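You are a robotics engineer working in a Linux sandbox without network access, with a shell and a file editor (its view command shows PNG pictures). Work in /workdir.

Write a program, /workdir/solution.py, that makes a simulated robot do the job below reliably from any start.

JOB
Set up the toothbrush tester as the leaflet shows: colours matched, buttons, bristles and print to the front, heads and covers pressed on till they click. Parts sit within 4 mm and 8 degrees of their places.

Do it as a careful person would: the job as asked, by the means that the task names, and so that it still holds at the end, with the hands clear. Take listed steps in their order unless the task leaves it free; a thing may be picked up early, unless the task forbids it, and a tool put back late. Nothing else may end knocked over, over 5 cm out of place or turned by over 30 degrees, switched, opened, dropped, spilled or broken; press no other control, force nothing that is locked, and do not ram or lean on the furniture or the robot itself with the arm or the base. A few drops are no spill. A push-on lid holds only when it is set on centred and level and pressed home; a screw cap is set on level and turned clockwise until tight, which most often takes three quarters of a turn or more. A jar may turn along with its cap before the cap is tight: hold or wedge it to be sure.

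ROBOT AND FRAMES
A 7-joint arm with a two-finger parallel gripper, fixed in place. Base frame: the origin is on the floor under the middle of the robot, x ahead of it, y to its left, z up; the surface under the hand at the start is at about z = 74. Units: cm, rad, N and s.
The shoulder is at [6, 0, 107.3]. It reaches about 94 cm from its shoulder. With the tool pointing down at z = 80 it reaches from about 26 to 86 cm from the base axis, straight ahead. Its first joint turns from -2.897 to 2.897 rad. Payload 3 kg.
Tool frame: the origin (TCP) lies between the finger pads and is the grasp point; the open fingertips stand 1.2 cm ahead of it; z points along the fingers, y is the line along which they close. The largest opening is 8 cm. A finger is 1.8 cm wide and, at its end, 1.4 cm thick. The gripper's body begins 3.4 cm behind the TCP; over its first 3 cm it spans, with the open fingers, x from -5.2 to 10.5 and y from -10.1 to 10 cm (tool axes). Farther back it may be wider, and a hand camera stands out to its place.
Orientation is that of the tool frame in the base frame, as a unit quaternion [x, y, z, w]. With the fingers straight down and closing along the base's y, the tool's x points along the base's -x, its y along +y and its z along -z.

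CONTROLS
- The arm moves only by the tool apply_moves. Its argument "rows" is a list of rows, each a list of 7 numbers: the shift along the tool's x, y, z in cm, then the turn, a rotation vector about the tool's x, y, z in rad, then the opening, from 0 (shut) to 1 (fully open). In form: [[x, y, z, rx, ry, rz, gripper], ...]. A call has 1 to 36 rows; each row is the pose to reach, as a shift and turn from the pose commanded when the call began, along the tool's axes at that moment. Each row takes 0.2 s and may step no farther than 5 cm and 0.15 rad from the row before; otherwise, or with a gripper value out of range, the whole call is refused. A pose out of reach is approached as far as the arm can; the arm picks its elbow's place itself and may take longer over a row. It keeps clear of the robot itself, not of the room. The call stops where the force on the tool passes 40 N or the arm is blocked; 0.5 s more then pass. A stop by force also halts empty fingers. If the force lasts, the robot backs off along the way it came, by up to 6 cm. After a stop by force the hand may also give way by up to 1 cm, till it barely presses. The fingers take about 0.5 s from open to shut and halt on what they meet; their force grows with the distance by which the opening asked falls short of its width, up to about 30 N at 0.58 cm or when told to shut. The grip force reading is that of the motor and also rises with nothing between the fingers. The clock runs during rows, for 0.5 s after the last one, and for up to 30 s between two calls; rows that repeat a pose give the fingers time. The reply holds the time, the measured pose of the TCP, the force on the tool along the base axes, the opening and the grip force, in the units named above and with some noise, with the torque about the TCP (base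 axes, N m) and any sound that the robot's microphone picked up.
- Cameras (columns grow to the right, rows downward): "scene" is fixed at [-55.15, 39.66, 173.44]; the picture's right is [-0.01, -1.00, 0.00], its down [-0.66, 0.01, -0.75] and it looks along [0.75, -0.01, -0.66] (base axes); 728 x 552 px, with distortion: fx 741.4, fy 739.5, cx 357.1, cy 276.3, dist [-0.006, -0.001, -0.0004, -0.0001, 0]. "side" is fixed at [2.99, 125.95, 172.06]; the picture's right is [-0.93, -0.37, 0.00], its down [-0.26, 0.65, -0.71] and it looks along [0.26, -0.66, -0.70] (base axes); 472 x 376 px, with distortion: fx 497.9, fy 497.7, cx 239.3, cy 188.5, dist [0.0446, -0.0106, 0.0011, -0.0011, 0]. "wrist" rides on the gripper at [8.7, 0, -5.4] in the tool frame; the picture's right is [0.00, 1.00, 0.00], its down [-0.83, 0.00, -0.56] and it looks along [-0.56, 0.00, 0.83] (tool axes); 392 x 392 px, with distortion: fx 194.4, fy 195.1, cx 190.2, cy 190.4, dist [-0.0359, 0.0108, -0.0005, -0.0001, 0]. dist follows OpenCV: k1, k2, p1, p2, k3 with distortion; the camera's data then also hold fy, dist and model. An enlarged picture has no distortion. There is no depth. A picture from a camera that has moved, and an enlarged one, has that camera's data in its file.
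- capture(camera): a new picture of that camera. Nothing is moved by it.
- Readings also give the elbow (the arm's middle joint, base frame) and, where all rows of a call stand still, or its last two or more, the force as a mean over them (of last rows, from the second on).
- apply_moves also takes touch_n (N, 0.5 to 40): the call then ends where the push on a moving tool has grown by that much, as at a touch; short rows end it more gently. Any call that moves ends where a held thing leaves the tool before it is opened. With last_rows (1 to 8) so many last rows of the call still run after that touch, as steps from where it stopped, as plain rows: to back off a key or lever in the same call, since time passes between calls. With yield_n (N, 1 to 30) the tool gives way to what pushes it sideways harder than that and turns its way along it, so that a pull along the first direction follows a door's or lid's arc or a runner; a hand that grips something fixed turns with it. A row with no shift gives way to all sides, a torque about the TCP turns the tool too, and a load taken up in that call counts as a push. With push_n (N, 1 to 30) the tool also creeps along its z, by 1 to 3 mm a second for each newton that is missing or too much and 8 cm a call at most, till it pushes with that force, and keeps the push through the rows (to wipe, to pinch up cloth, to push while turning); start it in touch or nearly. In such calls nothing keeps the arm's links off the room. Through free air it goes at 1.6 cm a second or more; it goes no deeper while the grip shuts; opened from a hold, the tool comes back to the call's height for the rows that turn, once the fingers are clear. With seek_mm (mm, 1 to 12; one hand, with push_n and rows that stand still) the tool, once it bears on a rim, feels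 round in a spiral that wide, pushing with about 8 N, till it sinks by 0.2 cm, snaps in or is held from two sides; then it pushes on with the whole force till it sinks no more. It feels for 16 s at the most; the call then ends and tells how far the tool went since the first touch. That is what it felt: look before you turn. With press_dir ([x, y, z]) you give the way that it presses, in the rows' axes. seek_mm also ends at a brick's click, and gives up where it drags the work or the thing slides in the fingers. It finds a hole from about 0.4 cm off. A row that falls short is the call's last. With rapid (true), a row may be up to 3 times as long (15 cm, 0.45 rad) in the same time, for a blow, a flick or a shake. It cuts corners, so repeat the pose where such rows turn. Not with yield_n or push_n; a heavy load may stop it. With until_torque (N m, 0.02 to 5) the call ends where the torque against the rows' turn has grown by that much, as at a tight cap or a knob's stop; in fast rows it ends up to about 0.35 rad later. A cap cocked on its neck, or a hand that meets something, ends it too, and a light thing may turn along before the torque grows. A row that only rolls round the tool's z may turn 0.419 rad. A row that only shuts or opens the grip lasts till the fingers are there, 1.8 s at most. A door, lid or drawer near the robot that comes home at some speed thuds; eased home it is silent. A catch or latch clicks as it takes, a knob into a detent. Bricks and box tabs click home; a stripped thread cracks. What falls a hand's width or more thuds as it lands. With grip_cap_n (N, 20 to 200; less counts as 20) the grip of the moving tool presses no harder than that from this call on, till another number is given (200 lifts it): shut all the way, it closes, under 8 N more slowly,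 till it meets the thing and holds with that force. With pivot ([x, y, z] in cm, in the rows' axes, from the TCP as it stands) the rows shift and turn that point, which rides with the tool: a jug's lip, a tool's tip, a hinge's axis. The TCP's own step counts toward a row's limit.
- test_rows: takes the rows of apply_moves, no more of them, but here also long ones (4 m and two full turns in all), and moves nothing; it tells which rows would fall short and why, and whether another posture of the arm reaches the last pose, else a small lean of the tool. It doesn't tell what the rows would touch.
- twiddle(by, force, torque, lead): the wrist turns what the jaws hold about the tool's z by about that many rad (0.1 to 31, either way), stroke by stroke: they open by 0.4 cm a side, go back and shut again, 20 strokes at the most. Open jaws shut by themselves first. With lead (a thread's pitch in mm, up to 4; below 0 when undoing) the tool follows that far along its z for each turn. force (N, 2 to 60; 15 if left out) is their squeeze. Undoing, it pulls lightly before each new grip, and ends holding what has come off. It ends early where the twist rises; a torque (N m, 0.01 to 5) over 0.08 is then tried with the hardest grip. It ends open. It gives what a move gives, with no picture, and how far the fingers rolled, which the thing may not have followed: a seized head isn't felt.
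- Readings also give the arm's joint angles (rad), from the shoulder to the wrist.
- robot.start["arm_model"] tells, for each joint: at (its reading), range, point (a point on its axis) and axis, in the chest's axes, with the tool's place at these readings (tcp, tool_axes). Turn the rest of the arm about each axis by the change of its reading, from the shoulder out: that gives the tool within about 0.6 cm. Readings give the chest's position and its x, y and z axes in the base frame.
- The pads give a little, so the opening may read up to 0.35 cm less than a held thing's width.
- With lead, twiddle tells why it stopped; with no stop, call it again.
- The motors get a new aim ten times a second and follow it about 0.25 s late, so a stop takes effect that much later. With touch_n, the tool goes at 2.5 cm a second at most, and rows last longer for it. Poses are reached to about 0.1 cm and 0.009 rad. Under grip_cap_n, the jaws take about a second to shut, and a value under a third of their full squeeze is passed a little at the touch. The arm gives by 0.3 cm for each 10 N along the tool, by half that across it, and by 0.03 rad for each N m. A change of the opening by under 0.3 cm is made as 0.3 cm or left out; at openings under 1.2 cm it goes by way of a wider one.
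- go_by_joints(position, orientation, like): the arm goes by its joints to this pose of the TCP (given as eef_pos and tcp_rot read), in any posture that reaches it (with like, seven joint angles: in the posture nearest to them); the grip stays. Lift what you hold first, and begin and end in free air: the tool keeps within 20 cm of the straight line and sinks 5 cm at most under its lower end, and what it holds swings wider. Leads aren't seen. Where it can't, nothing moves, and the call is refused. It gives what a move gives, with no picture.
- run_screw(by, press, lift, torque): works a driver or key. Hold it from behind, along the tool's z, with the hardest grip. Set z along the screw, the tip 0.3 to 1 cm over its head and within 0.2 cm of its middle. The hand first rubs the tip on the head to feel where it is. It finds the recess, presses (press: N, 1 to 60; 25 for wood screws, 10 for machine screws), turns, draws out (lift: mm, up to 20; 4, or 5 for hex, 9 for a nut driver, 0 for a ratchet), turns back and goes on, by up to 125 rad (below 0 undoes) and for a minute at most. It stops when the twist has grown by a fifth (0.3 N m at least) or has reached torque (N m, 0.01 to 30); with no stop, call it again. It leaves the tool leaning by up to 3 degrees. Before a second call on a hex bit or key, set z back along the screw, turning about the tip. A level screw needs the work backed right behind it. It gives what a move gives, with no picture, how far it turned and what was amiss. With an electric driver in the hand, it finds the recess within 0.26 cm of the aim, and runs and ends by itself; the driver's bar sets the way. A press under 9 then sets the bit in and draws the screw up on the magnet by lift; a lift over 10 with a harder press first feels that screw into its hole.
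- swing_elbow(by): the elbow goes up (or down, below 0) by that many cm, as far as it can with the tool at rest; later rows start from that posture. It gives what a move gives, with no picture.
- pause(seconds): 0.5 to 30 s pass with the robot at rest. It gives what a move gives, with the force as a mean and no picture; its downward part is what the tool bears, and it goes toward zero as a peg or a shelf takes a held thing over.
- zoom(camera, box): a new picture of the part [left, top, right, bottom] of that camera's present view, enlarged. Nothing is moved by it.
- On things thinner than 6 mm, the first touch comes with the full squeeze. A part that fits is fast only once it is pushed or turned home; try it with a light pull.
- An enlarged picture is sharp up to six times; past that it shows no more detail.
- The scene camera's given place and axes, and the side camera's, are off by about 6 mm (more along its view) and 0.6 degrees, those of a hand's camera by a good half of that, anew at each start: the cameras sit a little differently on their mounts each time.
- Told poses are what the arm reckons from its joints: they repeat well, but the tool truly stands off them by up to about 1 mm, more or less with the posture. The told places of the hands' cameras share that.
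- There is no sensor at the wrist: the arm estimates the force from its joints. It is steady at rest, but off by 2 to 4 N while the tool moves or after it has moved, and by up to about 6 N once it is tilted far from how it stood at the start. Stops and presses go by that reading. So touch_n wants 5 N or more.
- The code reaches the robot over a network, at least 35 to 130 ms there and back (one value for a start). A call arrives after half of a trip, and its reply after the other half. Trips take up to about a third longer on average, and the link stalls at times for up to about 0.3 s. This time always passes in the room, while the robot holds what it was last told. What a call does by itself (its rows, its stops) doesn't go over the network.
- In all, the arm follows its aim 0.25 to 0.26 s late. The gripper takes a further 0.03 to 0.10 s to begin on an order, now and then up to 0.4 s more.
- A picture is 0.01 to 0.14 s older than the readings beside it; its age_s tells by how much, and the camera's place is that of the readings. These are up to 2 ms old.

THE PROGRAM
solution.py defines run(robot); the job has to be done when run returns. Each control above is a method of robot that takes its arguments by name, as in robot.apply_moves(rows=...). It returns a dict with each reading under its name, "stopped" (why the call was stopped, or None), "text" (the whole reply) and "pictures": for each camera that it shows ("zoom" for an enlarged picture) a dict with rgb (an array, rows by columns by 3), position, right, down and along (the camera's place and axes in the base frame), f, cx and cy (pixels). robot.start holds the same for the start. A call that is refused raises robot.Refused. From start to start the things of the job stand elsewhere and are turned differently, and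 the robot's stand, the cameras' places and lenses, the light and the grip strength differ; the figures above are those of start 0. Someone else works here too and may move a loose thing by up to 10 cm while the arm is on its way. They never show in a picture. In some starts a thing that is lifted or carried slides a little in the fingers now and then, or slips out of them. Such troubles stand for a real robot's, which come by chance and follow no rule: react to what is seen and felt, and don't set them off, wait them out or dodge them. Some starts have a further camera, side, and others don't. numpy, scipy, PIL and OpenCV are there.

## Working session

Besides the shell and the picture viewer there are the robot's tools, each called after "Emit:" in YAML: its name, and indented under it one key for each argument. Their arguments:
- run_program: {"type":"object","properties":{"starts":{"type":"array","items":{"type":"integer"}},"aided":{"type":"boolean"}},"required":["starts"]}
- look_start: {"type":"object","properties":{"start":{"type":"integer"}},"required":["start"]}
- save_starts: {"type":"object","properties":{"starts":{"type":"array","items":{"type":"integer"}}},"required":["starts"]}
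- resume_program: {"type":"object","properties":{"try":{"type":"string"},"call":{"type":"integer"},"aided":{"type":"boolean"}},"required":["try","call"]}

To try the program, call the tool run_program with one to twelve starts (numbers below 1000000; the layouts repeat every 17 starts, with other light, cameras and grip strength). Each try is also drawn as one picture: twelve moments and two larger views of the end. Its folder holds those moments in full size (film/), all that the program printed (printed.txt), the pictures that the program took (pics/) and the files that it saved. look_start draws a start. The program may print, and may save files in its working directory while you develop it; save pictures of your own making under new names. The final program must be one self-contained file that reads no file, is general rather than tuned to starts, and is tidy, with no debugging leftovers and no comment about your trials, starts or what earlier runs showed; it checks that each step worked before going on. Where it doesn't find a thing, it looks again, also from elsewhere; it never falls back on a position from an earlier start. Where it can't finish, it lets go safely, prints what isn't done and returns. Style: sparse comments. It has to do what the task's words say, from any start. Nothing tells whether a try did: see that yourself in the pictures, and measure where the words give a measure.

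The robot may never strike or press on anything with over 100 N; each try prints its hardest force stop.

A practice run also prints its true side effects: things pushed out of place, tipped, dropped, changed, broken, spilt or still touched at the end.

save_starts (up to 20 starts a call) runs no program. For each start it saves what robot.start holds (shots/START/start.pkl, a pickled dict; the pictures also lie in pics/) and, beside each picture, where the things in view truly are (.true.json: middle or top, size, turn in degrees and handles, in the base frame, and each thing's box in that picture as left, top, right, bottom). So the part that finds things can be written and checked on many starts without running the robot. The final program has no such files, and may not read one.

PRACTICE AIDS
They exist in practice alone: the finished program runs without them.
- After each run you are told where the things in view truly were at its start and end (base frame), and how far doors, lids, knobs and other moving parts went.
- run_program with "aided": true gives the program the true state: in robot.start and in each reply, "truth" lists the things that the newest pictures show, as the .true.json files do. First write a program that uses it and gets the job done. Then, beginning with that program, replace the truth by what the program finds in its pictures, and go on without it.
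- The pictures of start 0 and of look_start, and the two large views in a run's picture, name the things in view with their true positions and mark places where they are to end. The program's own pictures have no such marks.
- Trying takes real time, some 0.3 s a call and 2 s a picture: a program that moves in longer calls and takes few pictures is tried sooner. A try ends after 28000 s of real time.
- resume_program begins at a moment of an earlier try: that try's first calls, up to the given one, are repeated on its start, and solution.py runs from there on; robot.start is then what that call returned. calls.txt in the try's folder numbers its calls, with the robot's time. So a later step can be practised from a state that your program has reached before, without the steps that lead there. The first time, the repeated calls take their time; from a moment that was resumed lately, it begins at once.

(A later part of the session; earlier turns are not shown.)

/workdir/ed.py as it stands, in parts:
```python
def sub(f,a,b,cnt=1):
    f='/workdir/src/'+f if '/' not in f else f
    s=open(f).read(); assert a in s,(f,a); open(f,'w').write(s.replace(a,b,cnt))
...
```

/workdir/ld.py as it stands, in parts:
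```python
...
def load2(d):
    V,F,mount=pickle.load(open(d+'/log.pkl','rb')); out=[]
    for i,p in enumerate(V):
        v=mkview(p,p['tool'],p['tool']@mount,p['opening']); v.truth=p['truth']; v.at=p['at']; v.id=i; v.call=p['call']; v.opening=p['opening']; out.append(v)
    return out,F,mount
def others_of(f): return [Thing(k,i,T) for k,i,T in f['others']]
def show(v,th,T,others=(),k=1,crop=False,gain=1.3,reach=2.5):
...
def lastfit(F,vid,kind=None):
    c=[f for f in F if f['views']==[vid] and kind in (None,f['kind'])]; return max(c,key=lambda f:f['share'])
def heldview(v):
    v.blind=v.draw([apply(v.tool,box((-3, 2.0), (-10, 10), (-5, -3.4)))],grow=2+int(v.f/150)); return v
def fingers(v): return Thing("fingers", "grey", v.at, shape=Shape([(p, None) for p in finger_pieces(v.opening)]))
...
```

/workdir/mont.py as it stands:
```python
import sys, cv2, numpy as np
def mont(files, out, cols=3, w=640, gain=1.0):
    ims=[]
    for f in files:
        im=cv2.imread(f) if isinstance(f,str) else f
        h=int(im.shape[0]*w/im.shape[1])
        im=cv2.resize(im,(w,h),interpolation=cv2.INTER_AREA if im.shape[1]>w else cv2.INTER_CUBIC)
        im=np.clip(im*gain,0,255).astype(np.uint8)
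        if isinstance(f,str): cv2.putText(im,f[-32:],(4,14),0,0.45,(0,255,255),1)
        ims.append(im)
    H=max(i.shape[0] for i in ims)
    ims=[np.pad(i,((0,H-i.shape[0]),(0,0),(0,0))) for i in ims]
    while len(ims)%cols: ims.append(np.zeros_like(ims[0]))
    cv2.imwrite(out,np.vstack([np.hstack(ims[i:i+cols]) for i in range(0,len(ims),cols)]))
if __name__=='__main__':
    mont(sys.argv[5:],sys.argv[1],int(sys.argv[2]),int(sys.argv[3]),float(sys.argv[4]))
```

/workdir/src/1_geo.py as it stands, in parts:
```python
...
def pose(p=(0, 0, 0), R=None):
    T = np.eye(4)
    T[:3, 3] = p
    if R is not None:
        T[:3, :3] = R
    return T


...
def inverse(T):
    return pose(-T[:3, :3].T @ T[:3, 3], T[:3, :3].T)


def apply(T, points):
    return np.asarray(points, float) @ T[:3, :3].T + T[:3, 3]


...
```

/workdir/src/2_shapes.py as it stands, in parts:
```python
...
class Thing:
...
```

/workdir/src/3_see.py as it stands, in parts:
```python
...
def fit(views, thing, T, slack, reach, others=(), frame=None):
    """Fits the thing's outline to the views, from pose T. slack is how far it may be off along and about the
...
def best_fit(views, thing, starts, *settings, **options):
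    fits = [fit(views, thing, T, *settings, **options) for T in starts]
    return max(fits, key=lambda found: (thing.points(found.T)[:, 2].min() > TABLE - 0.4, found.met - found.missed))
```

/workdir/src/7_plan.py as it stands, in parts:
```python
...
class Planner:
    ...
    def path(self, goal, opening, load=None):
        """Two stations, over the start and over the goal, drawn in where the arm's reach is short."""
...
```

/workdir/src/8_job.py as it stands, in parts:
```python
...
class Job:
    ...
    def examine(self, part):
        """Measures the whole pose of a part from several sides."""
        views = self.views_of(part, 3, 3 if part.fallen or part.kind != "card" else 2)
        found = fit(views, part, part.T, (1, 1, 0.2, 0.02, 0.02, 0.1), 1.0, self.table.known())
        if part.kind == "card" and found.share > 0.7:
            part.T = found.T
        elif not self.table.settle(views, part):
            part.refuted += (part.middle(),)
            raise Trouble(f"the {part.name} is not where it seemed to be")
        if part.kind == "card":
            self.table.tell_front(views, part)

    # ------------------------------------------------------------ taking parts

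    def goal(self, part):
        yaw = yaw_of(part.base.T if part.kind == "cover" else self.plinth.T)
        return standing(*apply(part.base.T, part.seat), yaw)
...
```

```bash
cd /workdir; cat ld.py; cat dev.py | head -150; cat st.py
```

```text
import glob, pickle, json
exec(''.join(open(f).read() for f in sorted(glob.glob('/workdir/src/[1-8]*.py'))))
from mont import mont
np.set_printoptions(precision=3,suppress=True,linewidth=200)
def mkview(p,tool,cam,opening=8):
    v=View(p,cam,[apply(tool,q) for q in finger_pieces(opening)+[box((-3, 2.0), (-10, 10), (-5, -3.4))]]); v.tool=tool; return v
def load(d):
    out,T,mount=pickle.load(open(d+'/log.pkl','rb'))
    return [(n,mkview(p,tool,cam)) for n,p,tool,cam in out],T,mount
def bgr(v,gain=1.4): return np.clip(v.rgb[:,:,::-1]*gain,0,255).astype(np.uint8).copy()
def truth(s):
    T={}
    for f in glob.glob(f'/workdir/shots/{s%17}/pics/*.true.json'):
        for t in json.load(open(f))['things']: T[(t['name'],tuple(t['centre']))]=t
    return list(T.values())

import os
KIND={'brush cradle':('cradle','white'),'back card':('card','sky'),'tester plinth':('plinth','blue'),'leaflet':('leaflet','white')}
def tthings(tr):
    out=[]
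    for t in tr:
        n=t['name']; w=n.split()
        kind,ink=KIND.get(n) or ((n,'grey') if 'holder' in n else (w[-1],w[0]))
        T=standing(*t['centre'][:2],t['foot_top_z'][0],np.radians(t['yaw']))
        if kind=='head': T=T@pose((0,0.09,0))
        if kind=='leaflet': T=T@pose((0,-9.65,0))
        if not any(o.kind==kind and o.ink==ink and norm(o.T[:3,3]-T[:3,3])<0.5 for o in out): out.append(Thing(kind,ink,T))
    return out
def runtruth(d):
    s=int(d.split('start')[-1]); tr=truth(s)
    if os.path.exists(d+'/truth.pkl'): tr=pickle.load(open(d+'/truth.pkl','rb'))+tr
    return tthings(tr)
RUNS=['runs/009_start8']+[f'runs/010_start{s}' for s in (1,3,6,9,11,12,13,14)]
def overlay(im,v,th,T=None,col=(0,255,255),k=1):
    T=th.T if T is None else T
    for p,n,ink in outline(v,th,T,step=3):
        for q in v.project(apply(T,p)): cv2.circle(im,(int((q[0]+.5)*k),int((q[1]+.5)*k)),0,col,-1)

def load2(d):
    V,F,mount=pickle.load(open(d+'/log.pkl','rb')); out=[]
    for i,p in enumerate(V):
        v=mkview(p,p['tool'],p['tool']@mount,p['opening']); v.truth=p['truth']; v.at=p['at']; v.id=i; v.call=p['call']; v.opening=p['opening']; out.append(v)
    return out,F,mount
def others_of(f): return [Thing(k,i,T) for k,i,T in f['others']]
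def show(v,th,T,others=(),k=1,crop=False,gain=1.3,reach=2.5):
    im=bgr(v,gain); sc=in_front(v,th,T,others); p,n,found,clear=matches(v,th,T,reach,sc); px=v.project(apply(T,p)); o=np.zeros(2)
    if crop:
        q=v.project(th.points(T)); c=(q.min(0)+q.max(0))/2; h=int(np.ptp(q,axis=0).max()/2+8); o=(c-h).astype(int)
        im=cv2.warpAffine(im,np.float32([[1,0,-o[0]],[0,1,-o[1]]]),(2*h,2*h)); k=392/(2*h)
    im=cv2.resize(im,None,fx=k,fy=k,interpolation=cv2.INTER_CUBIC); s=v.scale(th.middle(T))
    for q,f,nn,c in zip(px,found,n,clear):
        ok=c>.3 and abs((f-q)@nn)<1+.012*s
        cv2.circle(im,tuple(((q-o+.5)*k).astype(int)),1,(0,255,255) if ok else (0,0,255),-1)
    cv2.putText(im,f'v{v.id}',(3,12),0,.4,(0,255,0),1)
    return im
def lastfit(F,vid,kind=None):
    c=[f for f in F if f['views']==[vid] and kind in (None,f['kind'])]; return max(c,key=lambda f:f['share'])
def heldview(v):
    v.blind=v.draw([apply(v.tool,box((-3, 2.0), (-10, 10), (-5, -3.4)))],grow=2+int(v.f/150)); return v
def fingers(v): return Thing("fingers", "grey", v.at, shape=Shape([(p, None) for p in finger_pieces(v.opening)]))
def vtruth(V,kind,ink=None):
    for v in V:
        for k,i,t in v.truth:
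            if k==kind and ink in (None,i): return tthings([t])[0]

# ---- development harness
import sys, pickle, traceback, time as _time
_run=run
def _tt(tr):
    KIND={'brush cradle':('cradle','white'),'back card':('card','sky'),'tester plinth':('plinth','blue'),'leaflet':('leaflet','white')}
    out=[]
    for t in tr:
        n=t['name']; w=n.split(); kind,ink=KIND.get(n) or ((n,'grey') if 'holder' in n else (w[-1],w[0])); out.append((kind,ink,t))
    return out
def run(robot):
    global fit
    sys.stdout=open('out.txt','w',buffering=1); np.set_printoptions(precision=2,suppress=True,linewidth=200)
    S=dict(truth=[],n=0,t=0,views=[],fits=[],last={},q=[])
    def uv(p):
        T=S['job'].plinth.T; return None if T is None else apply(inverse(T),p).round(1)
    S['uv']=uv
    class R:
        start=robot.start; Refused=robot.Refused
        def __getattr__(self,name):
            f=getattr(robot,name)
            def g(**k):
                if name=='apply_moves' and 'job' in S and globals().get('meddle'): meddle(S,k)
                r=f(**k); S['n']+=1; S['t']=r.get('time_s',S['t']); S['text']=r.get('text','') if name=='apply_moves' else S.get('text','')
                if 'joint angles' in r and name!='zoom': S['q'].append((S['n'],r['joint angles'],r['eef_pos'],r['tcp_rot']))
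                if r.get('truth'):
                    S['truth']=_tt(r['truth'])
                    for kind,ink,t in S['truth']:
                        if kind=='cradle': continue
                        o=S['last'].get(t['name']); S['last'][t['name']]=t
                        if o and 'job' in S and not (S['job'].held and (S['job'].held.kind,S['job'].held.ink)==(kind,ink)) and norm(np.array(o['centre'])-t['centre'])>0.8: print(f"   !! {t['name']} {o['centre']} {o['yaw']} -> {t['centre']} {t['yaw']} tilt {t['tilt']} uv {uv(t['centre'])}")
                if name=='apply_moves' and (r['stopped'] or r.get('heard')): print(f"   [{S['n']}] {({a:b for a,b in k.items() if a not in ('rows','press_dir')})} uv {uv(r['eef_pos'])} F {r['force']} op {r['opening']} {str(r['stopped'])[8:].split(';')[0].replace('the force on the tool changed by as much as was asked','TOUCH')} {r.get('heard','')}")
                return r
            return g
    z0=Eye.zoom
    def zoom(self,*a,**k):
        v=z0(self,*a,**k); v.id=len(S['views']); v.truth=S['truth']; v.call=S['n']
        S['views'].append(dict(rgb=v.rgb.astype(np.uint8),f=v.f,cx=v.centre[0],cy=v.centre[1],tool=v.tool,at=self.arm.at.copy(),camera=v.camera,opening=self.arm.opening,truth=S['truth'],call=S['n'])); return v
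    Eye.zoom=zoom
    f0=fit
    def fit(views,thing,T,slack,reach,others=(),frame=None):
        r=f0(views,thing,T,slack,reach,others,frame)
        S['fits'].append(dict(views=[v.id for v in views],kind=thing.kind,ink=thing.ink,T0=T,T=r.T,share=r.share,slack=slack,reach=reach,frame=frame,others=[(o.kind,o.ink,o.T) for o in others if o is not thing and o.kind!='fingers']))
        return r
    def err(thing,T=None):
        T=thing.T if T is None else T
        if T is None: return 'None'
        c=[t for k,i,t in S['truth'] if (k,i)==(thing.kind,thing.ink)]
        m=apply(T,(thing.shape.vertices.min(0)+thing.shape.vertices.max(0))/2)
        if not c: return f'{m}'
        t=min(c,key=lambda t:norm(t['centre']-m)); per={'cradle':np.pi,'cover':np.pi/2}.get(thing.kind,2*np.pi)
        return f"err {m-t['centre']} yaw {np.degrees(wrap(yaw_of(T)-np.radians(t['yaw']),per)):.1f} tilt {np.degrees(angle(T[:3,2],Z)):.1f}/{t['tilt']}"
    def bad(thing):
        c=[t for k,i,t in S['truth'] if (k,i)==(thing.kind,thing.ink)]
        return c and min(norm((t['centre']-thing.middle())[:2]) for t in c)>0.6
    def trace(cls,name,after=None,before=None):
        f=getattr(cls,name)
        def g(self,*a,**k):
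            if before: print(before(self,*a))
            n=len(S['fits']); r=f(self,*a,**k)
            if after: print(after(self,r,*a),'share %.2f v%s'%(max([x['share'] for x in S['fits'][n:]]),S['fits'][-1]['views'][-1]) if len(S['fits'])>n else '')
            return r
        setattr(cls,name,g)
    trace(Table,'take_stock',lambda s,r,*a:'  stock '+'; '.join(f'{t.name} {err(t)}' for t in [*s.holders.values(),*s.parts] if not t.done and (t.T is None or bad(t))))
    trace(Job,'sight',lambda s,r,t,*a:f'  sight {t.name} {r} {err(t)}')
    trace(Job,'sight_held',lambda s,r:f"  held {r} op {s.arm.opening} slip {(s.grip@S['grip0'])[:3,3]} {np.degrees(rotvec(s.grip@S['grip0']))} {err(s.held)}")
    def took(s,r,p,*a):
        S['grip0']=g=inverse(s.grip); return f'  grasp {g[:3,3]} yaw {np.degrees(twist_of(g)):.0f} lean {angle(g[:3,2],-Z):.2f} opening {s.arm.opening}'
    trace(Job,'take',took,lambda s,p,*a:f"TAKE {p.name} call {S['n']} t {S['t']}")
    for nm in ('mount','mount_card','set_down','regrip','press_top','drag','free','straighten','slide'): trace(Job,nm,None,lambda s,p,*a,nm=nm:f"{nm.upper()} {p.name} call {S['n']} t {S['t']}")
    trace(Job,'push',lambda s,r,*a:f'  push {r} F {s.arm.force} short {s.short_of(s.held) if s.held else 0:.2f}')
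    trace(Job,'examine',lambda s,r,p:f'  examined {err(p)} up {p.T[2,:3]} uv {uv(p.middle())}')
    trace(Job,'confirm',lambda s,r,p,*a:f'  {"CONFIRMED" if p.done else "UNSEATED"} {p.name} {err(p)}')
    trace(Eye,'calibrate',lambda s,r,*a:f'  calibrate {r:.2f} {s.mount[:3,3]-CAMERA[:3,3]} {np.degrees(rotvec(inverse(CAMERA)@s.mount))} {err(a[1])}')
    trace(Job,'survey',None,lambda s:f"SURVEY call {S['n']}")
    th0=Arm.through
    def through(self,st,*a,**k):
        r=th0(self,st,*a,**k)
        if not r:
            o=inverse(self.at)@st[-1]; 'left the tool' in S['text'] or print('  !! fell short',S['n'],o[:3,3],rotvec(o),'q',self.joints,'model',self.solve(st[-1]),S['text'][-120:].replace('\n',' '))
        return r
    Arm.through=through
    tk0=Job.lift
    def lift(self,p,g):
        a=self.arm; m=a.solve(a.at); Sf=self.planner.surfaces(p); c,rad=a.limbs(a.joints); gap=(cdist(c,Sf).min(1)-rad).min()
        dev=-1 if m is None else norm(c-a.limbs(m)[0])[:4].max()
        if gap<3.5 or not 0<=dev<1.2: print(f'  limbs gap {gap:.1f} dev {dev:.1f} q {a.joints}')
        tk0(self,p,g); S['grip0']=inverse(self.grip)
    Job.lift=lift
    at0=Job.attempt
    def attempt(self,step,*a):
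        def w(*a):
            try: step(*a)
            except (ValueError,cv2.error,robot.Refused): traceback.print_exc(file=sys.stdout); raise
        return at0(self,w,*a)
    Job.attempt=attempt
    i0=Job.__init__
    def init(self,r): S['job']=self; i0(self,r)
    Job.__init__=init
    try: (globals().get('experiment') or _run)(R())
    except Exception: traceback.print_exc(file=sys.stdout)
    if 'job' not in S: sys.stdout.close(); sys.stdout=sys.__stdout__; print(open('out.txt').read()); return
    j=S['job']; print('END calls',S['n'],'t',S['t'],'done',sum(p.done for p in j.table.parts))
    pickle.dump(S['q'],open('q.pkl','wb'))
    pickle.dump((S['views'],S['fits'],j.eye.mount),open('log.pkl','wb'))
    sys.stdout.close(); sys.stdout=sys.__stdout__
import sys; sys.path.insert(0,'/workdir')
from tp import *
def state(d,which=0,kind='head'):
    V,F,m=load2(d); n=int(d.split('start')[-1])%17; j=Fake(n); t=j.table; del t.bare
    fs=[i for i,f in enumerate(F) if tuple(f['slack'])==(1,1,0.2,0.02,0.02,0.1) and f['kind']==kind]
    f=F[fs[which]]; O=others_of(f)
    for th in [t.plinth,t.leaflet,*t.holders.values(),*t.parts]:
        c=[o for o in O if (o.kind,o.ink)==(th.kind,th.ink)]; th.T=c[0].T if c else None
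        if c: O.remove(c[0])
    p=[x for x in t.parts if (x.kind,x.ink)==(f['kind'],f['ink'])][0]; p.T=f['T0']; p.fallen=True
    for x in t.parts[:t.parts.index(p)]: x.done=True
    wide=[v for v in V[:f['views'][0]] if v.f<200][-5:]; t.views=wide; t.find_edge(); t.settle([V[k] for k in f['views']],p)
    j.arm.at=j.arm.aim=V[f['views'][-1]].at; return j,p,V
if __name__=='__main__':
  for d in ('runs/035_start340','runs/035_start341'):
    j,p,V=state(d,1); P=j.planner; iv=inverse(j.plinth.T)
    print(d,'mid',apply(iv,p.middle()),'axis',iv[:3,:3]@p.T[:3,2],'takes',len(P.takes(p)))
    print([(o.name,apply(iv,o.middle())[:2].round()) for o in j.table.known(p) if norm(o.middle()-p.middle())<25])
    top,ways=P.ways_apart(p); print('top',apply(iv,top),'ways',[iv[:3,:3]@w for w in ways])
    print([int(j.table.bears(p,shifted(p.T,w))) for w in lathe((0,4.5))[::2]], P.way_out(p))
    print('route',j.route(p,P.takes(p)))
```

```bash
cd /workdir; grep -h -A4 "TAKE card" runs/03[2-6]_start*/out.txt 2>/dev/null | grep "sight card" | cut -c1-140 | head -60; ls runs | tail -40
```

```text
  sight card True err [ 0.17 -0.15  0.05] yaw 0.5 tilt 0.2/0 share 0.95 v169
  sight card True err [-0.39  0.14 -0.12] yaw 0.2 tilt 0.3/0 share 0.98 v200
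  sight card True err [ 0.05 -0.08 -0.02] yaw 0.1 tilt 0.1/0 share 1.00 v428
  sight card True err [ 0.08 -0.11  0.05] yaw 0.2 tilt 5.7/6 share 0.95 v442
  sight card True err [-0.01  0.04 -0.05] yaw 0.2 tilt 0.1/0 share 0.87 v251
  sight card True err [ 0.01  0.05 -0.04] yaw -0.0 tilt 0.1/0 share 0.94 v208
  sight card True err [-0.09 -0.02 -0.06] yaw -0.4 tilt 0.2/0 share 0.95 v199
  sight card True err [-0.07  0.04 -0.05] yaw 0.2 tilt 0.1/0 share 0.97 v215
  sight card True err [-0.09  0.04  0.02] yaw 0.2 tilt 0.1/0 share 1.00 v229
  sight card True err [-0.27  0.12  0.08] yaw 0.1 tilt 0.2/0 share 1.00 v125
  sight card True err [ 0.04 -0.01  0.02] yaw -0.1 tilt 0.2/0 share 0.91 v154
  sight card True err [ 0.17 -0.19 -0.04] yaw -0.4 tilt 0.1/0 share 0.99 v137
  sight card True err [-0.06  0.01 -0.03] yaw 0.1 tilt 0.1/0 share 0.97 v137
  sight card True err [ 0.02 -0.04 -0.04] yaw 0.3 tilt 0.1/0 share 0.99 v144
  sight card True err [-0.16  0.07  0.01] yaw 0.2 tilt 0.1/0 share 1.00 v143
  sight card True err [-0.63  0.44 -0.05] yaw 0.3 tilt 0.1/0 share 0.99 v157
  sight card True err [-1.11  0.85 -0.05] yaw 0.3 tilt 0.1/0 share 0.96 v158
  sight card True err [-1.39  1.05 -0.05] yaw 0.2 tilt 0.1/0 share 0.90 v159
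  sight card True err [-0.11  0.   -0.02] yaw 0.3 tilt 0.2/0 share 1.00 v246
  sight card True err [ 0.11 -0.21 -0.03] yaw 0.0 tilt 0.1/0 share 0.96 v207
  sight card True err [ 0.07  0.1  -0.08] yaw -0.4 tilt 0.1/0 share 1.00 v240
  sight card True err [ 0.17 -0.29 -0.06] yaw 0.1 tilt 0.1/0 share 1.00 v126
  sight card True err [-0.09  0.02 -0.06] yaw -0.2 tilt 0.2/0 share 1.00 v206
031_start315
031_start316
031_start317
032_start1000
032_start1001
032_start1002
032_start1003
032_start1004
032_start1005
032_start1006
032_start1007
032_start1008
032_start1009
033_start1010
033_start1011
033_start1012
033_start1013
033_start1014
033_start1015
033_start1016
034_start323
034_start324
034_start325
034_start331
034_start334
034_start335
035_start340
035_start341
035_start342
035_start343
035_start344
035_start345
036_start340
036_start341
036_start346
036_start347
036_start348
036_start349
036_start350
036_start351
```

```bash
cd /workdir; cat > /tmp/a.py <<'E'
import sys; sys.path.insert(0,'/workdir')
from ld import *
V,F,m=load2('runs/036_start346')
ims=[]
for i in (157,158,159,160,162,163):
    f=lastfit(F,i,'card'); th=Thing('card','sky',f['T'])
    v=V[i]
    if i>=160: heldview(v)
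    ims.append(show(v,th,f['T'],others_of(f),k=1.3))
    print(i,v.rgb.shape,v.f,apply(inverse(f['T']),v.camera[:3,3]))
cv2.imwrite('v/a.png',np.vstack([np.hstack(ims[:3]),np.hstack(ims[3:])]))
E
python /tmp/a.py
```

```text
157 (392, 392, 3) 340.7 [18.177 -0.035 23.692]
158 (392, 392, 3) 342.3 [18.141 -0.056 23.825]
159 (392, 392, 3) 340.7 [17.777 -0.067 23.76 ]
160 (392, 392, 3) 280.8 [17.445 -0.04  17.756]
162 (392, 392, 3) 211.1 [17.688 -0.019  8.771]
163 (392, 392, 3) 211.1 [17.682 -0.018  8.753]
```

View /workdir/v/a.png

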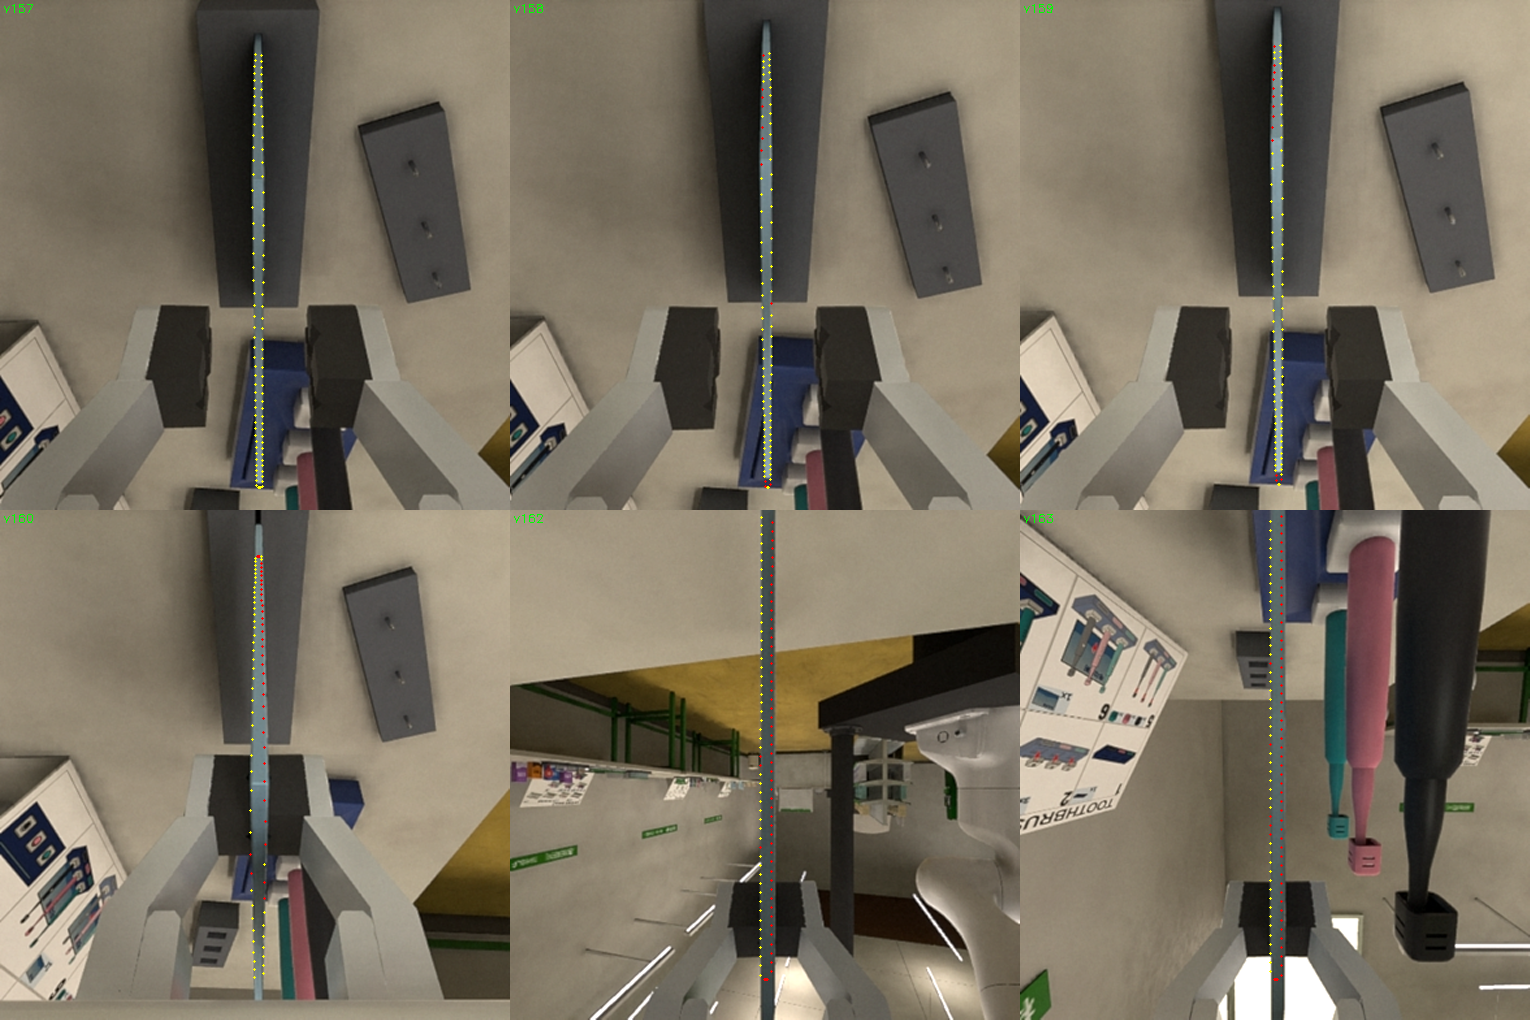

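```bash
cd /workdir; grep -h -A2 "TAKE card" runs/0[23]*_start*/out.txt 2>/dev/null | grep "examined" | cut -c1-140 | awk '{$1=$1};1' | sed 's/up \[.*share/share/' | head -70; echo; grep -h -A12 "TAKE card" runs/03*_start*/out.txt | grep "held" | grep -o "err.*" | cut -c1-100 | awk '{print $(NF-1)}' | sort | uniq -c
```

```text
examined err [ 0.03 -0.05 -0. ] yaw -0.1 tilt 0.1/0 share 1.00 v106
examined err [-0.03 -0.08 -0.1 ] yaw -0.7 tilt 0.3/0 share 1.00 v112
examined err [-0.02 -0.05 -0.14] yaw -0.0 tilt 0.1/0 share 0.99 v105
examined err [-0.07 0.01 0.02] yaw 0.3 tilt 0.1/0 share 0.95 v105
examined err [0.12 0.07 0. ] yaw -0.1 tilt 0.3/0 share 1.00 v105
examined err [-0.02 -0.06 0. ] yaw -0.1 tilt 0.1/0 share 1.00 v104
examined err [-0.13 0.12 -0.06] yaw 0.4 tilt 0.0/0 share 1.00 v238
examined err [-0.06 -0.02 -0.17] yaw 0.1 tilt 0.2/0 share 0.99 v188
examined err [-0.04 -0.01 -0.13] yaw 0.1 tilt 2.4/2 share 0.99 v202
examined err [ 0.02 0.04 -0.04] yaw -0.4 tilt 0.1/0 share 0.97 v104
examined err [-0.1 0.03 0.08] yaw -0.1 tilt 0.4/0 share 0.96 v181
examined err [-0.02 -0.05 0. ] yaw 0.2 tilt 0.1/0 share 1.00 v104
examined err [-0.05 -0.18 -0.12] yaw 0.0 tilt 0.1/0 share 0.99 v124
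examined err [0.08 0.02 0.05] yaw -0.4 tilt 0.4/0 share 0.99 v108
examined err [ 0.11 0.05 -0.02] yaw -0.0 tilt 0.1/0 share 0.99 v118
examined err [ 0. 0.03 -0.01] yaw -0.0 tilt 0.2/0 share 0.99 v107
examined err [ 0.02 0.11 -0.03] yaw 0.0 tilt 2.2/2 share 0.96 v121
examined err [ 0.03 0.06 -0.07] yaw -0.1 tilt 0.2/0 share 0.93 v115
examined err [ 0. -0.1 -0.16] yaw 0.3 tilt 0.2/0 share 0.98 v234
examined err [ 0.01 0.08 -0.07] yaw -0.1 tilt 0.1/0 share 1.00 v175
examined err [ 0.06 -0.02 -0.08] yaw -0.1 tilt 0.2/0 share 0.98 v284
examined err [ 0.08 -0. -0.07] yaw 0.0 tilt 1.3/1 share 0.99 v297
examined err [ 0.07 -0.06 0.01] yaw -0.1 tilt 0.1/0 share 1.00 v235
examined err [-0.06 -0.04 -0.08] yaw 0.2 tilt 0.0/0 share 1.00 v185
examined err [ 0.01 -0.02 0.11] yaw -0.4 tilt 0.4/0 share 0.98 v291
examined err [ 0.07 -0.11 0.01] yaw -0.2 tilt 0.1/0 share 1.00 v231
examined err [-0. 0.02 -0. ] yaw 0.3 tilt 0.1/0 share 0.99 v102
examined err [ 0.05 0.05 -0.1 ] yaw -0.0 tilt 0.2/0 share 0.98 v130
examined err [-0.04 -0.07 0.02] yaw -0.1 tilt 0.1/0 share 1.00 v102
examined err [-0.12 -0.04 -0.13] yaw -0.1 tilt 0.1/0 share 0.98 v98
examined err [ 0.03 0. -0.01] yaw -0.6 tilt 0.2/0 share 0.99 v100
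examined err [0. 0.03 0.04] yaw 0.1 tilt 0.2/0 share 0.98 v106
examined err [-0.01 0.06 0.01] yaw 0.2 tilt 0.1/0 share 0.99 v104
examined err [-0.08 0.08 -0.01] yaw 0.3 tilt 0.1/0 share 1.00 v110
examined err [ 0.03 -0.08 -0.03] yaw 0.3 tilt 0.2/0 share 0.98 v122
examined err [0.01 0.01 0.02] yaw -0.4 tilt 0.3/0 share 0.99 v152
examined err [-0.01 0. 0.13] yaw -0.4 tilt 90.4/90 share 0.99 v164
examined err [0.02 0. 0.09] yaw -0.4 tilt 90.5/90 share 1.00 v172
examined err [ 0.01 -0. 0.08] yaw -0.4 tilt 89.6/90 share 1.00 v180
examined err [0.01 0.02 0.09] yaw -0.5 tilt 90.5/90 share 1.00 v188
examined err [0.01 0.01 0.09] yaw -0.5 tilt 90.7/90 share 0.99 v196
examined err [0.03 0.01 0.08] yaw -0.4 tilt 90.6/90 share 0.99 v204
examined err [0. 0.01 0.11] yaw -0.4 tilt 90.5/90 share 1.00 v212
examined err [0. 0. 0.11] yaw -0.4 tilt 90.6/90 share 0.99 v220
examined err [-0.02 -0.04 -0.05] yaw 0.1 tilt 0.1/0 share 0.99 v100
examined err [-0.04 -0.07 0.03] yaw -0.2 tilt 0.1/0 share 1.00 v118
examined err [-0.1 -0.06 -0.05] yaw -0.7 tilt 0.1/0 share 1.00 v117
examined err [-0.07 0.04 -0.12] yaw -0.5 tilt 0.7/1 share 0.95 v126
examined err [-0.02 -0.04 -0.04] yaw -0.0 tilt 0.1/0 share 0.98 v102
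examined err [-0.02 -0.08 -0.04] yaw 0.1 tilt 89.0/90 share 1.00 v112
examined err [-0.03 -0.08 -0.02] yaw 0.0 tilt 89.1/90 share 1.00 v120
examined err [-0.02 -0.08 -0.04] yaw 0.0 tilt 89.1/90 share 1.00 v128
examined err [-0.01 -0.08 -0.06] yaw 0.0 tilt 89.1/90 share 1.00 v136
examined err [-0. -0.08 -0.07] yaw 0.0 tilt 89.0/90 share 1.00 v144
examined err [-0.01 -0.07 -0.04] yaw 0.1 tilt 89.0/90 share 1.00 v152
examined err [-0.01 -0.07 -0.09] yaw 0.0 tilt 89.1/90 share 1.00 v160
examined err [-0.01 -0.06 -0.06] yaw 0.1 tilt 89.1/90 share 1.00 v168
examined err [-0.01 -0.06 -0.08] yaw 0.1 tilt 89.0/90 share 1.00 v176
examined err [ 0.02 0.05 -0. ] yaw 0.0 tilt 0.1/0 share 0.99 v110
examined err [0.02 0.09 0.1 ] yaw 0.1 tilt 89.5/90 share 0.99 v120
examined err [-0.08 0.06 0.03] yaw 0.6 tilt 89.7/90 share 1.00 v143
examined err [-0.01 0.02 0.01] yaw 0.3 tilt 0.1/0 share 1.00 v122
examined err [ 0. 0.1 -0.06] yaw 0.0 tilt 106.1/106 share 1.00 v132
examined err [ 0. 0.09 -0.05] yaw 0.0 tilt 106.1/106 share 1.00 v140
examined err [-0. 0.09 -0.07] yaw 0.0 tilt 106.1/106 share 1.00 v148
examined err [-0.02 0.08 -0.04] yaw 0.0 tilt 106.2/106 share 1.00 v156
examined err [-0.01 0.09 -0.05] yaw 0.1 tilt 106.2/106 share 1.00 v164
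examined err [ 0.01 0.12 -0.12] yaw -0.0 tilt 106.2/106 share 1.00 v172
examined err [-0.01 0.1 0.01] yaw -0.0 tilt 106.0/106 share 0.91 v180
examined err [ 0.02 0.11 -0.07] yaw 0.0 tilt 106.1/106 share 1.00 v188

      1 0.38
      1 0.49
      1 0.54
      1 0.59
      1 0.66
      1 0.68
      1 0.70
      1 0.71
      1 0.74
      1 0.75
      1 0.78
      2 0.80
      1 0.83
      1 0.84
      1 0.85
      4 0.86
      1 0.88
      2 0.89
      3 0.90
      3 0.91
      1 0.93
      3 0.94
      3 0.95
      7 0.96
     15 0.97
     16 0.98
     18 0.99
     52 1.00
```

```bash
cd /workdir; cat > /tmp/a.py <<'E'
import sys,time; sys.path.insert(0,'/workdir')
from ld import *
V,F,m=load2(sys.argv[1])
for f in F:
    if f['kind']=='card' and f['frame'] is not None:
        v=heldview(V[f['views'][0]]); th=Thing('card','sky',f['T0']); tool=v.at
        tr=[t for k,i,t in v.truth if k=='card']
        if not tr: continue
        c=np.array(tr[0]['centre'])
        st=dict(others=others_of(f)+[fingers(v)],frame=tool); t0=time.time()
        res=[]
        for dx in np.arange(-2.4,2.5,0.6):
            for dz in (0,):
                r=fit([v],th,f['T0']@pose((dx,0,dz)),(0.2,0.05,0.2,0.01,0.005,0.01),0.3,**st)
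                res.append((r.share,r.met-r.missed,(apply(inverse(r.T),c)-(0,0,7))[[0,2]]))
        b=max(res,key=lambda r:r[1])
        print(v.id,'%.2f'%f['share'],(apply(inverse(f['T']),c)-(0,0,7))[[0,2]],'|',' '.join('%.2f'%r[0] for r in res),'best err',b[2],'%.1fs'%(time.time()-t0))
E
python /tmp/a.py runs/036_start346 | head -14; python /tmp/a.py runs/036_start340; python /tmp/a.py runs/036_start348;  python /tmp/a.py runs/035_start343
```

```text
160 0.49 [1.732 0.083] | 0.44 0.46 0.46 0.45 0.49 0.69 0.99 0.99 0.96 best err [0.128 0.185] 0.2s
161 0.54 [1.758 0.003] | 0.44 0.43 0.44 0.46 0.52 0.67 0.94 1.00 0.93 best err [ 0.047 -0.053] 0.1s
162 0.38 [ 1.747 -0.071] | 0.37 0.37 0.37 0.45 0.38 0.74 0.93 0.98 0.96 best err [-0.055 -0.073] 0.1s
163 0.35 [ 1.823 -0.058] | 0.39 0.40 0.38 0.45 0.35 0.52 0.79 0.97 0.95 best err [-0.024 -0.056] 0.1s
165 0.34 [ 1.84  -0.073] | 0.39 0.37 0.35 0.43 0.34 0.56 0.95 0.93 0.94 best err [ 0.523 -0.071] 0.1s
167 0.30 [ 1.942 -0.192] | 0.39 0.36 0.30 0.38 0.30 0.50 0.91 0.89 0.89 best err [ 0.634 -0.191] 0.1s
169 0.40 [ 2.369 -0.637] | 0.36 0.36 0.36 0.51 0.40 0.40 0.55 0.80 0.91 best err [-0.045 -0.635] 0.1s
175 0.40 [ 2.645 -0.919] | 0.40 0.40 0.40 0.50 0.40 0.43 0.88 0.96 0.97 best err [ 0.289 -0.92 ] 0.1s
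176 0.39 [ 2.688 -0.898] | 0.40 0.40 0.39 0.50 0.38 0.40 0.55 0.68 0.95 best err [ 0.206 -0.893] 0.1s
177 0.40 [ 1.728 -0.02 ] | 0.40 0.41 0.41 0.49 0.40 0.64 0.89 0.98 0.97 best err [-0.075 -0.021] 0.1s
178 0.39 [1.686 0.04 ] | 0.39 0.41 0.41 0.45 0.37 0.81 0.80 0.96 0.95 best err [-0.159  0.041] 0.1s
180 0.36 [ 1.714 -0.059] | 0.38 0.37 0.38 0.45 0.37 0.55 0.98 0.99 0.96 best err [-0.116 -0.029] 0.1s
182 0.34 [ 1.853 -0.108] | 0.40 0.38 0.34 0.42 0.34 0.56 0.98 0.94 0.89 best err [ 0.556 -0.107] 0.1s
184 0.36 [ 2.108 -0.369] | 0.34 0.33 0.35 0.43 0.36 0.38 0.87 0.93 0.91 best err [ 0.224 -0.367] 0.1s
145 1.00 [ 0.092 -0.071] | 0.71 0.74 0.73 1.00 1.00 0.77 0.83 0.87 0.58 best err [0.231 0.15 ] 0.1s
146 1.00 [ 0.031 -0.044] | 0.48 0.64 0.71 0.74 1.00 0.71 0.64 0.57 0.50 best err [ 0.019 -0.058] 0.1s
147 0.96 [ 0.007 -0.07 ] | 0.47 0.53 0.65 0.98 0.97 0.76 0.75 0.87 0.49 best err [-0.011 -0.058] 0.1s
148 1.00 [ 0.011 -0.022] | 0.70 0.78 0.81 1.00 1.00 0.79 0.74 0.71 0.46 best err [ 0.013 -0.024] 0.1s
150 0.99 [-0.065 -0.034] | 0.44 0.61 0.62 1.00 1.00 0.77 0.72 0.82 0.73 best err [-0.079 -0.024] 0.1s
208 1.00 [-0.139  0.036] | 0.55 0.52 0.81 1.00 1.00 0.80 0.76 0.93 0.77 best err [-0.15   0.043] 0.1s
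209 0.99 [-0.112  0.056] | 0.56 0.60 0.79 1.00 0.99 0.77 0.70 0.81 0.49 best err [-0.121  0.061] 0.1s
211 1.00 [-0.126  0.041] | 0.53 0.71 0.80 0.99 1.00 0.80 0.73 0.82 0.46 best err [-0.135  0.045] 0.1s
155 1.00 [-0.037 -0.026] | 0.67 0.59 1.00 0.84 1.00 0.77 0.98 0.97 0.61 best err [-1.374  0.016] 0.2s
156 0.99 [ 0.007 -0.016] | 0.66 0.74 0.74 0.81 0.99 0.72 0.58 0.44 0.51 best err [ 0.002 -0.027] 0.2s
157 0.90 [ 0.076 -0.021] | 0.40 0.32 0.67 0.87 0.91 0.66 0.63 0.78 0.45 best err [ 0.051 -0.005] 0.3s
158 0.98 [ 0.087 -0.026] | 0.51 0.62 0.95 0.99 0.99 0.77 0.74 0.88 0.51 best err [ 0.074 -0.017] 0.1s
160 1.00 [ 0.027 -0.055] | 0.52 0.53 0.95 1.00 1.00 0.79 0.74 0.87 0.48 best err [ 0.012 -0.045] 0.1s
```

```bash
cd /workdir; for f in runs/0[23]*_start*/out.txt; do case $f in *036_start346*) continue;; esac; sed -n '/TAKE card/,$p' $f | grep "held" | awk -v f=$f '{ if ($(NF-1)<0.76) print f, $0}' | sed 's/slip.*err/err/' | cut -c1-150; done | head -40
```

```text
runs/034_start324/out.txt   held False op 0.29 err [-0.34  0.19 -0.08] yaw 0.2 tilt 0.3/0 share 0.71 v201
runs/034_start324/out.txt   held False op 0.29 err [-0.28 -0.32 -0.03] yaw -0.2 tilt 0.2/1 share 0.75 v202
runs/034_start324/out.txt   held False op 0.29 err [-0.34 -0.17 -0.01] yaw -0.2 tilt 0.3/0 share 0.74 v203
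runs/034_start325/out.txt   held False op 0.23 err [-0.22  0.11  2.49] yaw 0.1 tilt 0.1/7 share 0.59 v429
runs/034_start325/out.txt   held False op 0.23 err [-0.13  0.1   2.38] yaw 0.4 tilt 0.2/6 share 0.62 v430
runs/034_start325/out.txt   held False op 0.29 err [-1.25  0.79 -2.75] yaw 0.1 tilt 0.3/18 share 0.32 v431
runs/034_start325/out.txt   held False op 0.29 err [-0.74  0.58 -2.7 ] yaw 0.2 tilt 7.9/26 share 0.72 v432
runs/035_start345/out.txt   held False op 0.31 err [-0.13  0.03  0.09] yaw 0.5 tilt 0.1/0 share 0.70 v140
runs/036_start347/out.txt   held False op 0.2 err [-0.23  0.05  2.02] yaw -0.3 tilt 0.4/0 share 0.66 v247
runs/036_start347/out.txt   held False op 0.2 err [-0.17 -0.12  2.03] yaw -0.2 tilt 0.1/0 share 0.68 v248
```

```bash
cd /workdir; cat ed.py; cat > /tmp/e1.py <<'E'
import sys; sys.path.insert(0,'/workdir')
from ed import *
sub('3_see','''    if part.kind == "card":
        return fit([view], part, tool @ grip, (0.1, 0.05, 0.1, 0.01, 0.005, 0.01), 0.3, **settings)
''','''    if part.kind == "card":
        slack = (0.1, 0.05, 0.1, 0.01, 0.005, 0.01)
        still = fit([view], part, tool @ grip, slack, 0.3, **settings)
        starts = [tool @ grip @ pose(along * X) for along in np.arange(-3, 3.1, 0.3)]
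        slid = still if still.share > 0.55 else best_fit([view], part, starts, slack, 0.3, **settings)
        return slid if slid.share > 0.9 else still
''')
E
grep -n "DRAG" -A8 runs/036_start349/out.txt | cut -c1-200 | head -90
```

```text
def sub(f,a,b,cnt=1):
    f='/workdir/src/'+f if '/' not in f else f
    s=open(f).read(); assert a in s,(f,a); open(f,'w').write(s.replace(a,b,cnt))
def between(f,a,b,new):
    f='/workdir/src/'+f if '/' not in f else f
    s=open(f).read(); i=s.index(a); j=s.index(b,i) if b else len(s); open(f,'w').write(s[:i]+new+s[j:])
162:DRAG pink head call 441 t 860.7
163-   [447] {'push_n': 8} uv [  2.5 -12.6   2.6] F [-0.8, 0.5, 1.0] op 0.0 in row 3: the force on the tool passed its limit at 40 N (the readings are from after the stop) 
164-  examined err [-0.02  0.04 -0.04] yaw 0.2 tilt 94.5/94 up [ 0.01 -1.   -0.08] uv [  5.5 -12.4   0.9] share 0.97 v120
165-FREE pink head call 458 t 900.7
166:DRAG pink head call 458 t 900.7
167-   [464] {'push_n': 8} uv [  2.8 -12.5   2.7] F [-1.3, -0.7, 0.3] op 0.0 in row 2: the force on the tool passed its limit at 40 N (the readings are from after the stop) 
168-  examined err [ 0.03  0.04 -0.05] yaw 0.2 tilt 94.5/94 up [ 0.01 -1.   -0.08] uv [  5.7 -12.4   0.9] share 0.96 v123
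169-FREE pink head call 475 t 943.0
170:DRAG pink head call 475 t 943.0
171-   !! pink brush head [23.4, -31.9, 74.7] 138.0 -> [27.6, -30.4, 74.8] 138.0 tilt 90 uv [  2.  -10.5   0.9]
172-  examined err [-0.06  0.01 -0.04] yaw -0.3 tilt 94.5/94 up [ 0.01 -1.   -0.08] uv [  1.7 -10.6   0.9] share 0.93 v126
173-FREE pink head call 492 t 986.3
174:DRAG pink head call 492 t 986.3
175-   !! pink brush head [27.5, -30.4, 74.8] 139.0 -> [29.2, -26.5, 74.8] 139.0 tilt 90 uv [ -1.9 -12.1   0.9]
176-  examined err [ 0.01  0.02 -0.04] yaw 0.0 tilt 94.6/94 up [ 0.01 -1.   -0.08] uv [ -2.2 -12.2   0.9] share 0.97 v129
177-FREE pink head call 508 t 1024.6
178:DRAG pink head call 508 t 1024.6
179-   !! pink brush head [29.1, -26.5, 74.7] 138.0 -> [29.0, -22.7, 74.8] 139.0 tilt 89 uv [ -4.5 -14.9   0.9]
180-  examined err [ 0.01 -0.   -0.06] yaw 0.1 tilt 94.2/94 up [ 0.01 -1.   -0.07] uv [ -4.7 -14.5   0.9] share 0.97 v132
181-the hand does not get at the pink head
182-SURVEY call 525
183-  stock pink head err [0.9  0.12 2.75] yaw -138.0 tilt 0.0/94 share 1.00 v137
184-TAKE pink head call 543 t 1097.9
185-  examined err [ 0.01 -0.   -0.05] yaw 0.2 tilt 94.3/94 up [ 0.   -1.   -0.08] uv [ -4.7 -14.5   0.9] share 0.98 v140
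186-FREE pink head call 553 t 1118.4
187:DRAG pink head call 553 t 1118.4
188-   [560] {'push_n': 8} uv [ -7.4 -14.7   2.6] F [-0.5, 0.8, -0.4] op 0.0 in row 2: the force on the tool passed its limit at 40 N (the readings are from after the stop) 
189-  examined err [-0.03 -0.01 -0.06] yaw -0.4 tilt 94.2/94 up [ 0.01 -1.   -0.07] uv [ -4.2 -14.5   0.9] share 0.96 v143
190-FREE pink head call 571 t 1188.0
191:DRAG pink head call 571 t 1188.0
192-   !! pink brush head [28.9, -23.4, 74.7] 135.0 -> [29.0, -19.1, 74.8] 135.0 tilt 90 uv [ -7.  -17.5   0.9]
193-  examined err [-0.01  0.02 -0.05] yaw -0.2 tilt 94.5/94 up [ 0.   -1.   -0.08] uv [ -7.3 -17.5   0.9] share 0.96 v146
194-FREE pink head call 591 t 1264.7
195:DRAG pink head call 591 t 1264.7
196-   !! pink brush head [29.0, -19.1, 74.7] 135.0 -> [28.7, -17.0, 74.7] 40.0 tilt 91 uv [ -8.3 -19.1   0.8]
197-the camera does not get at the pink head
198-SURVEY call 599
199-  stock pink cover err [0.53 0.55 0.05] yaw -6.7 tilt 0.0/0 share 1.00 v151
200-TAKE pink head call 618 t 1342.2
201-  examined err [-0.04 -0.03 -0.03] yaw 32.4 tilt 91.2/91 up [-1.   -0.01 -0.02] uv [ -8.3 -19.2   0.8] share 0.95 v154
202-the hand does not get at the pink head
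203-SURVEY call 630
```

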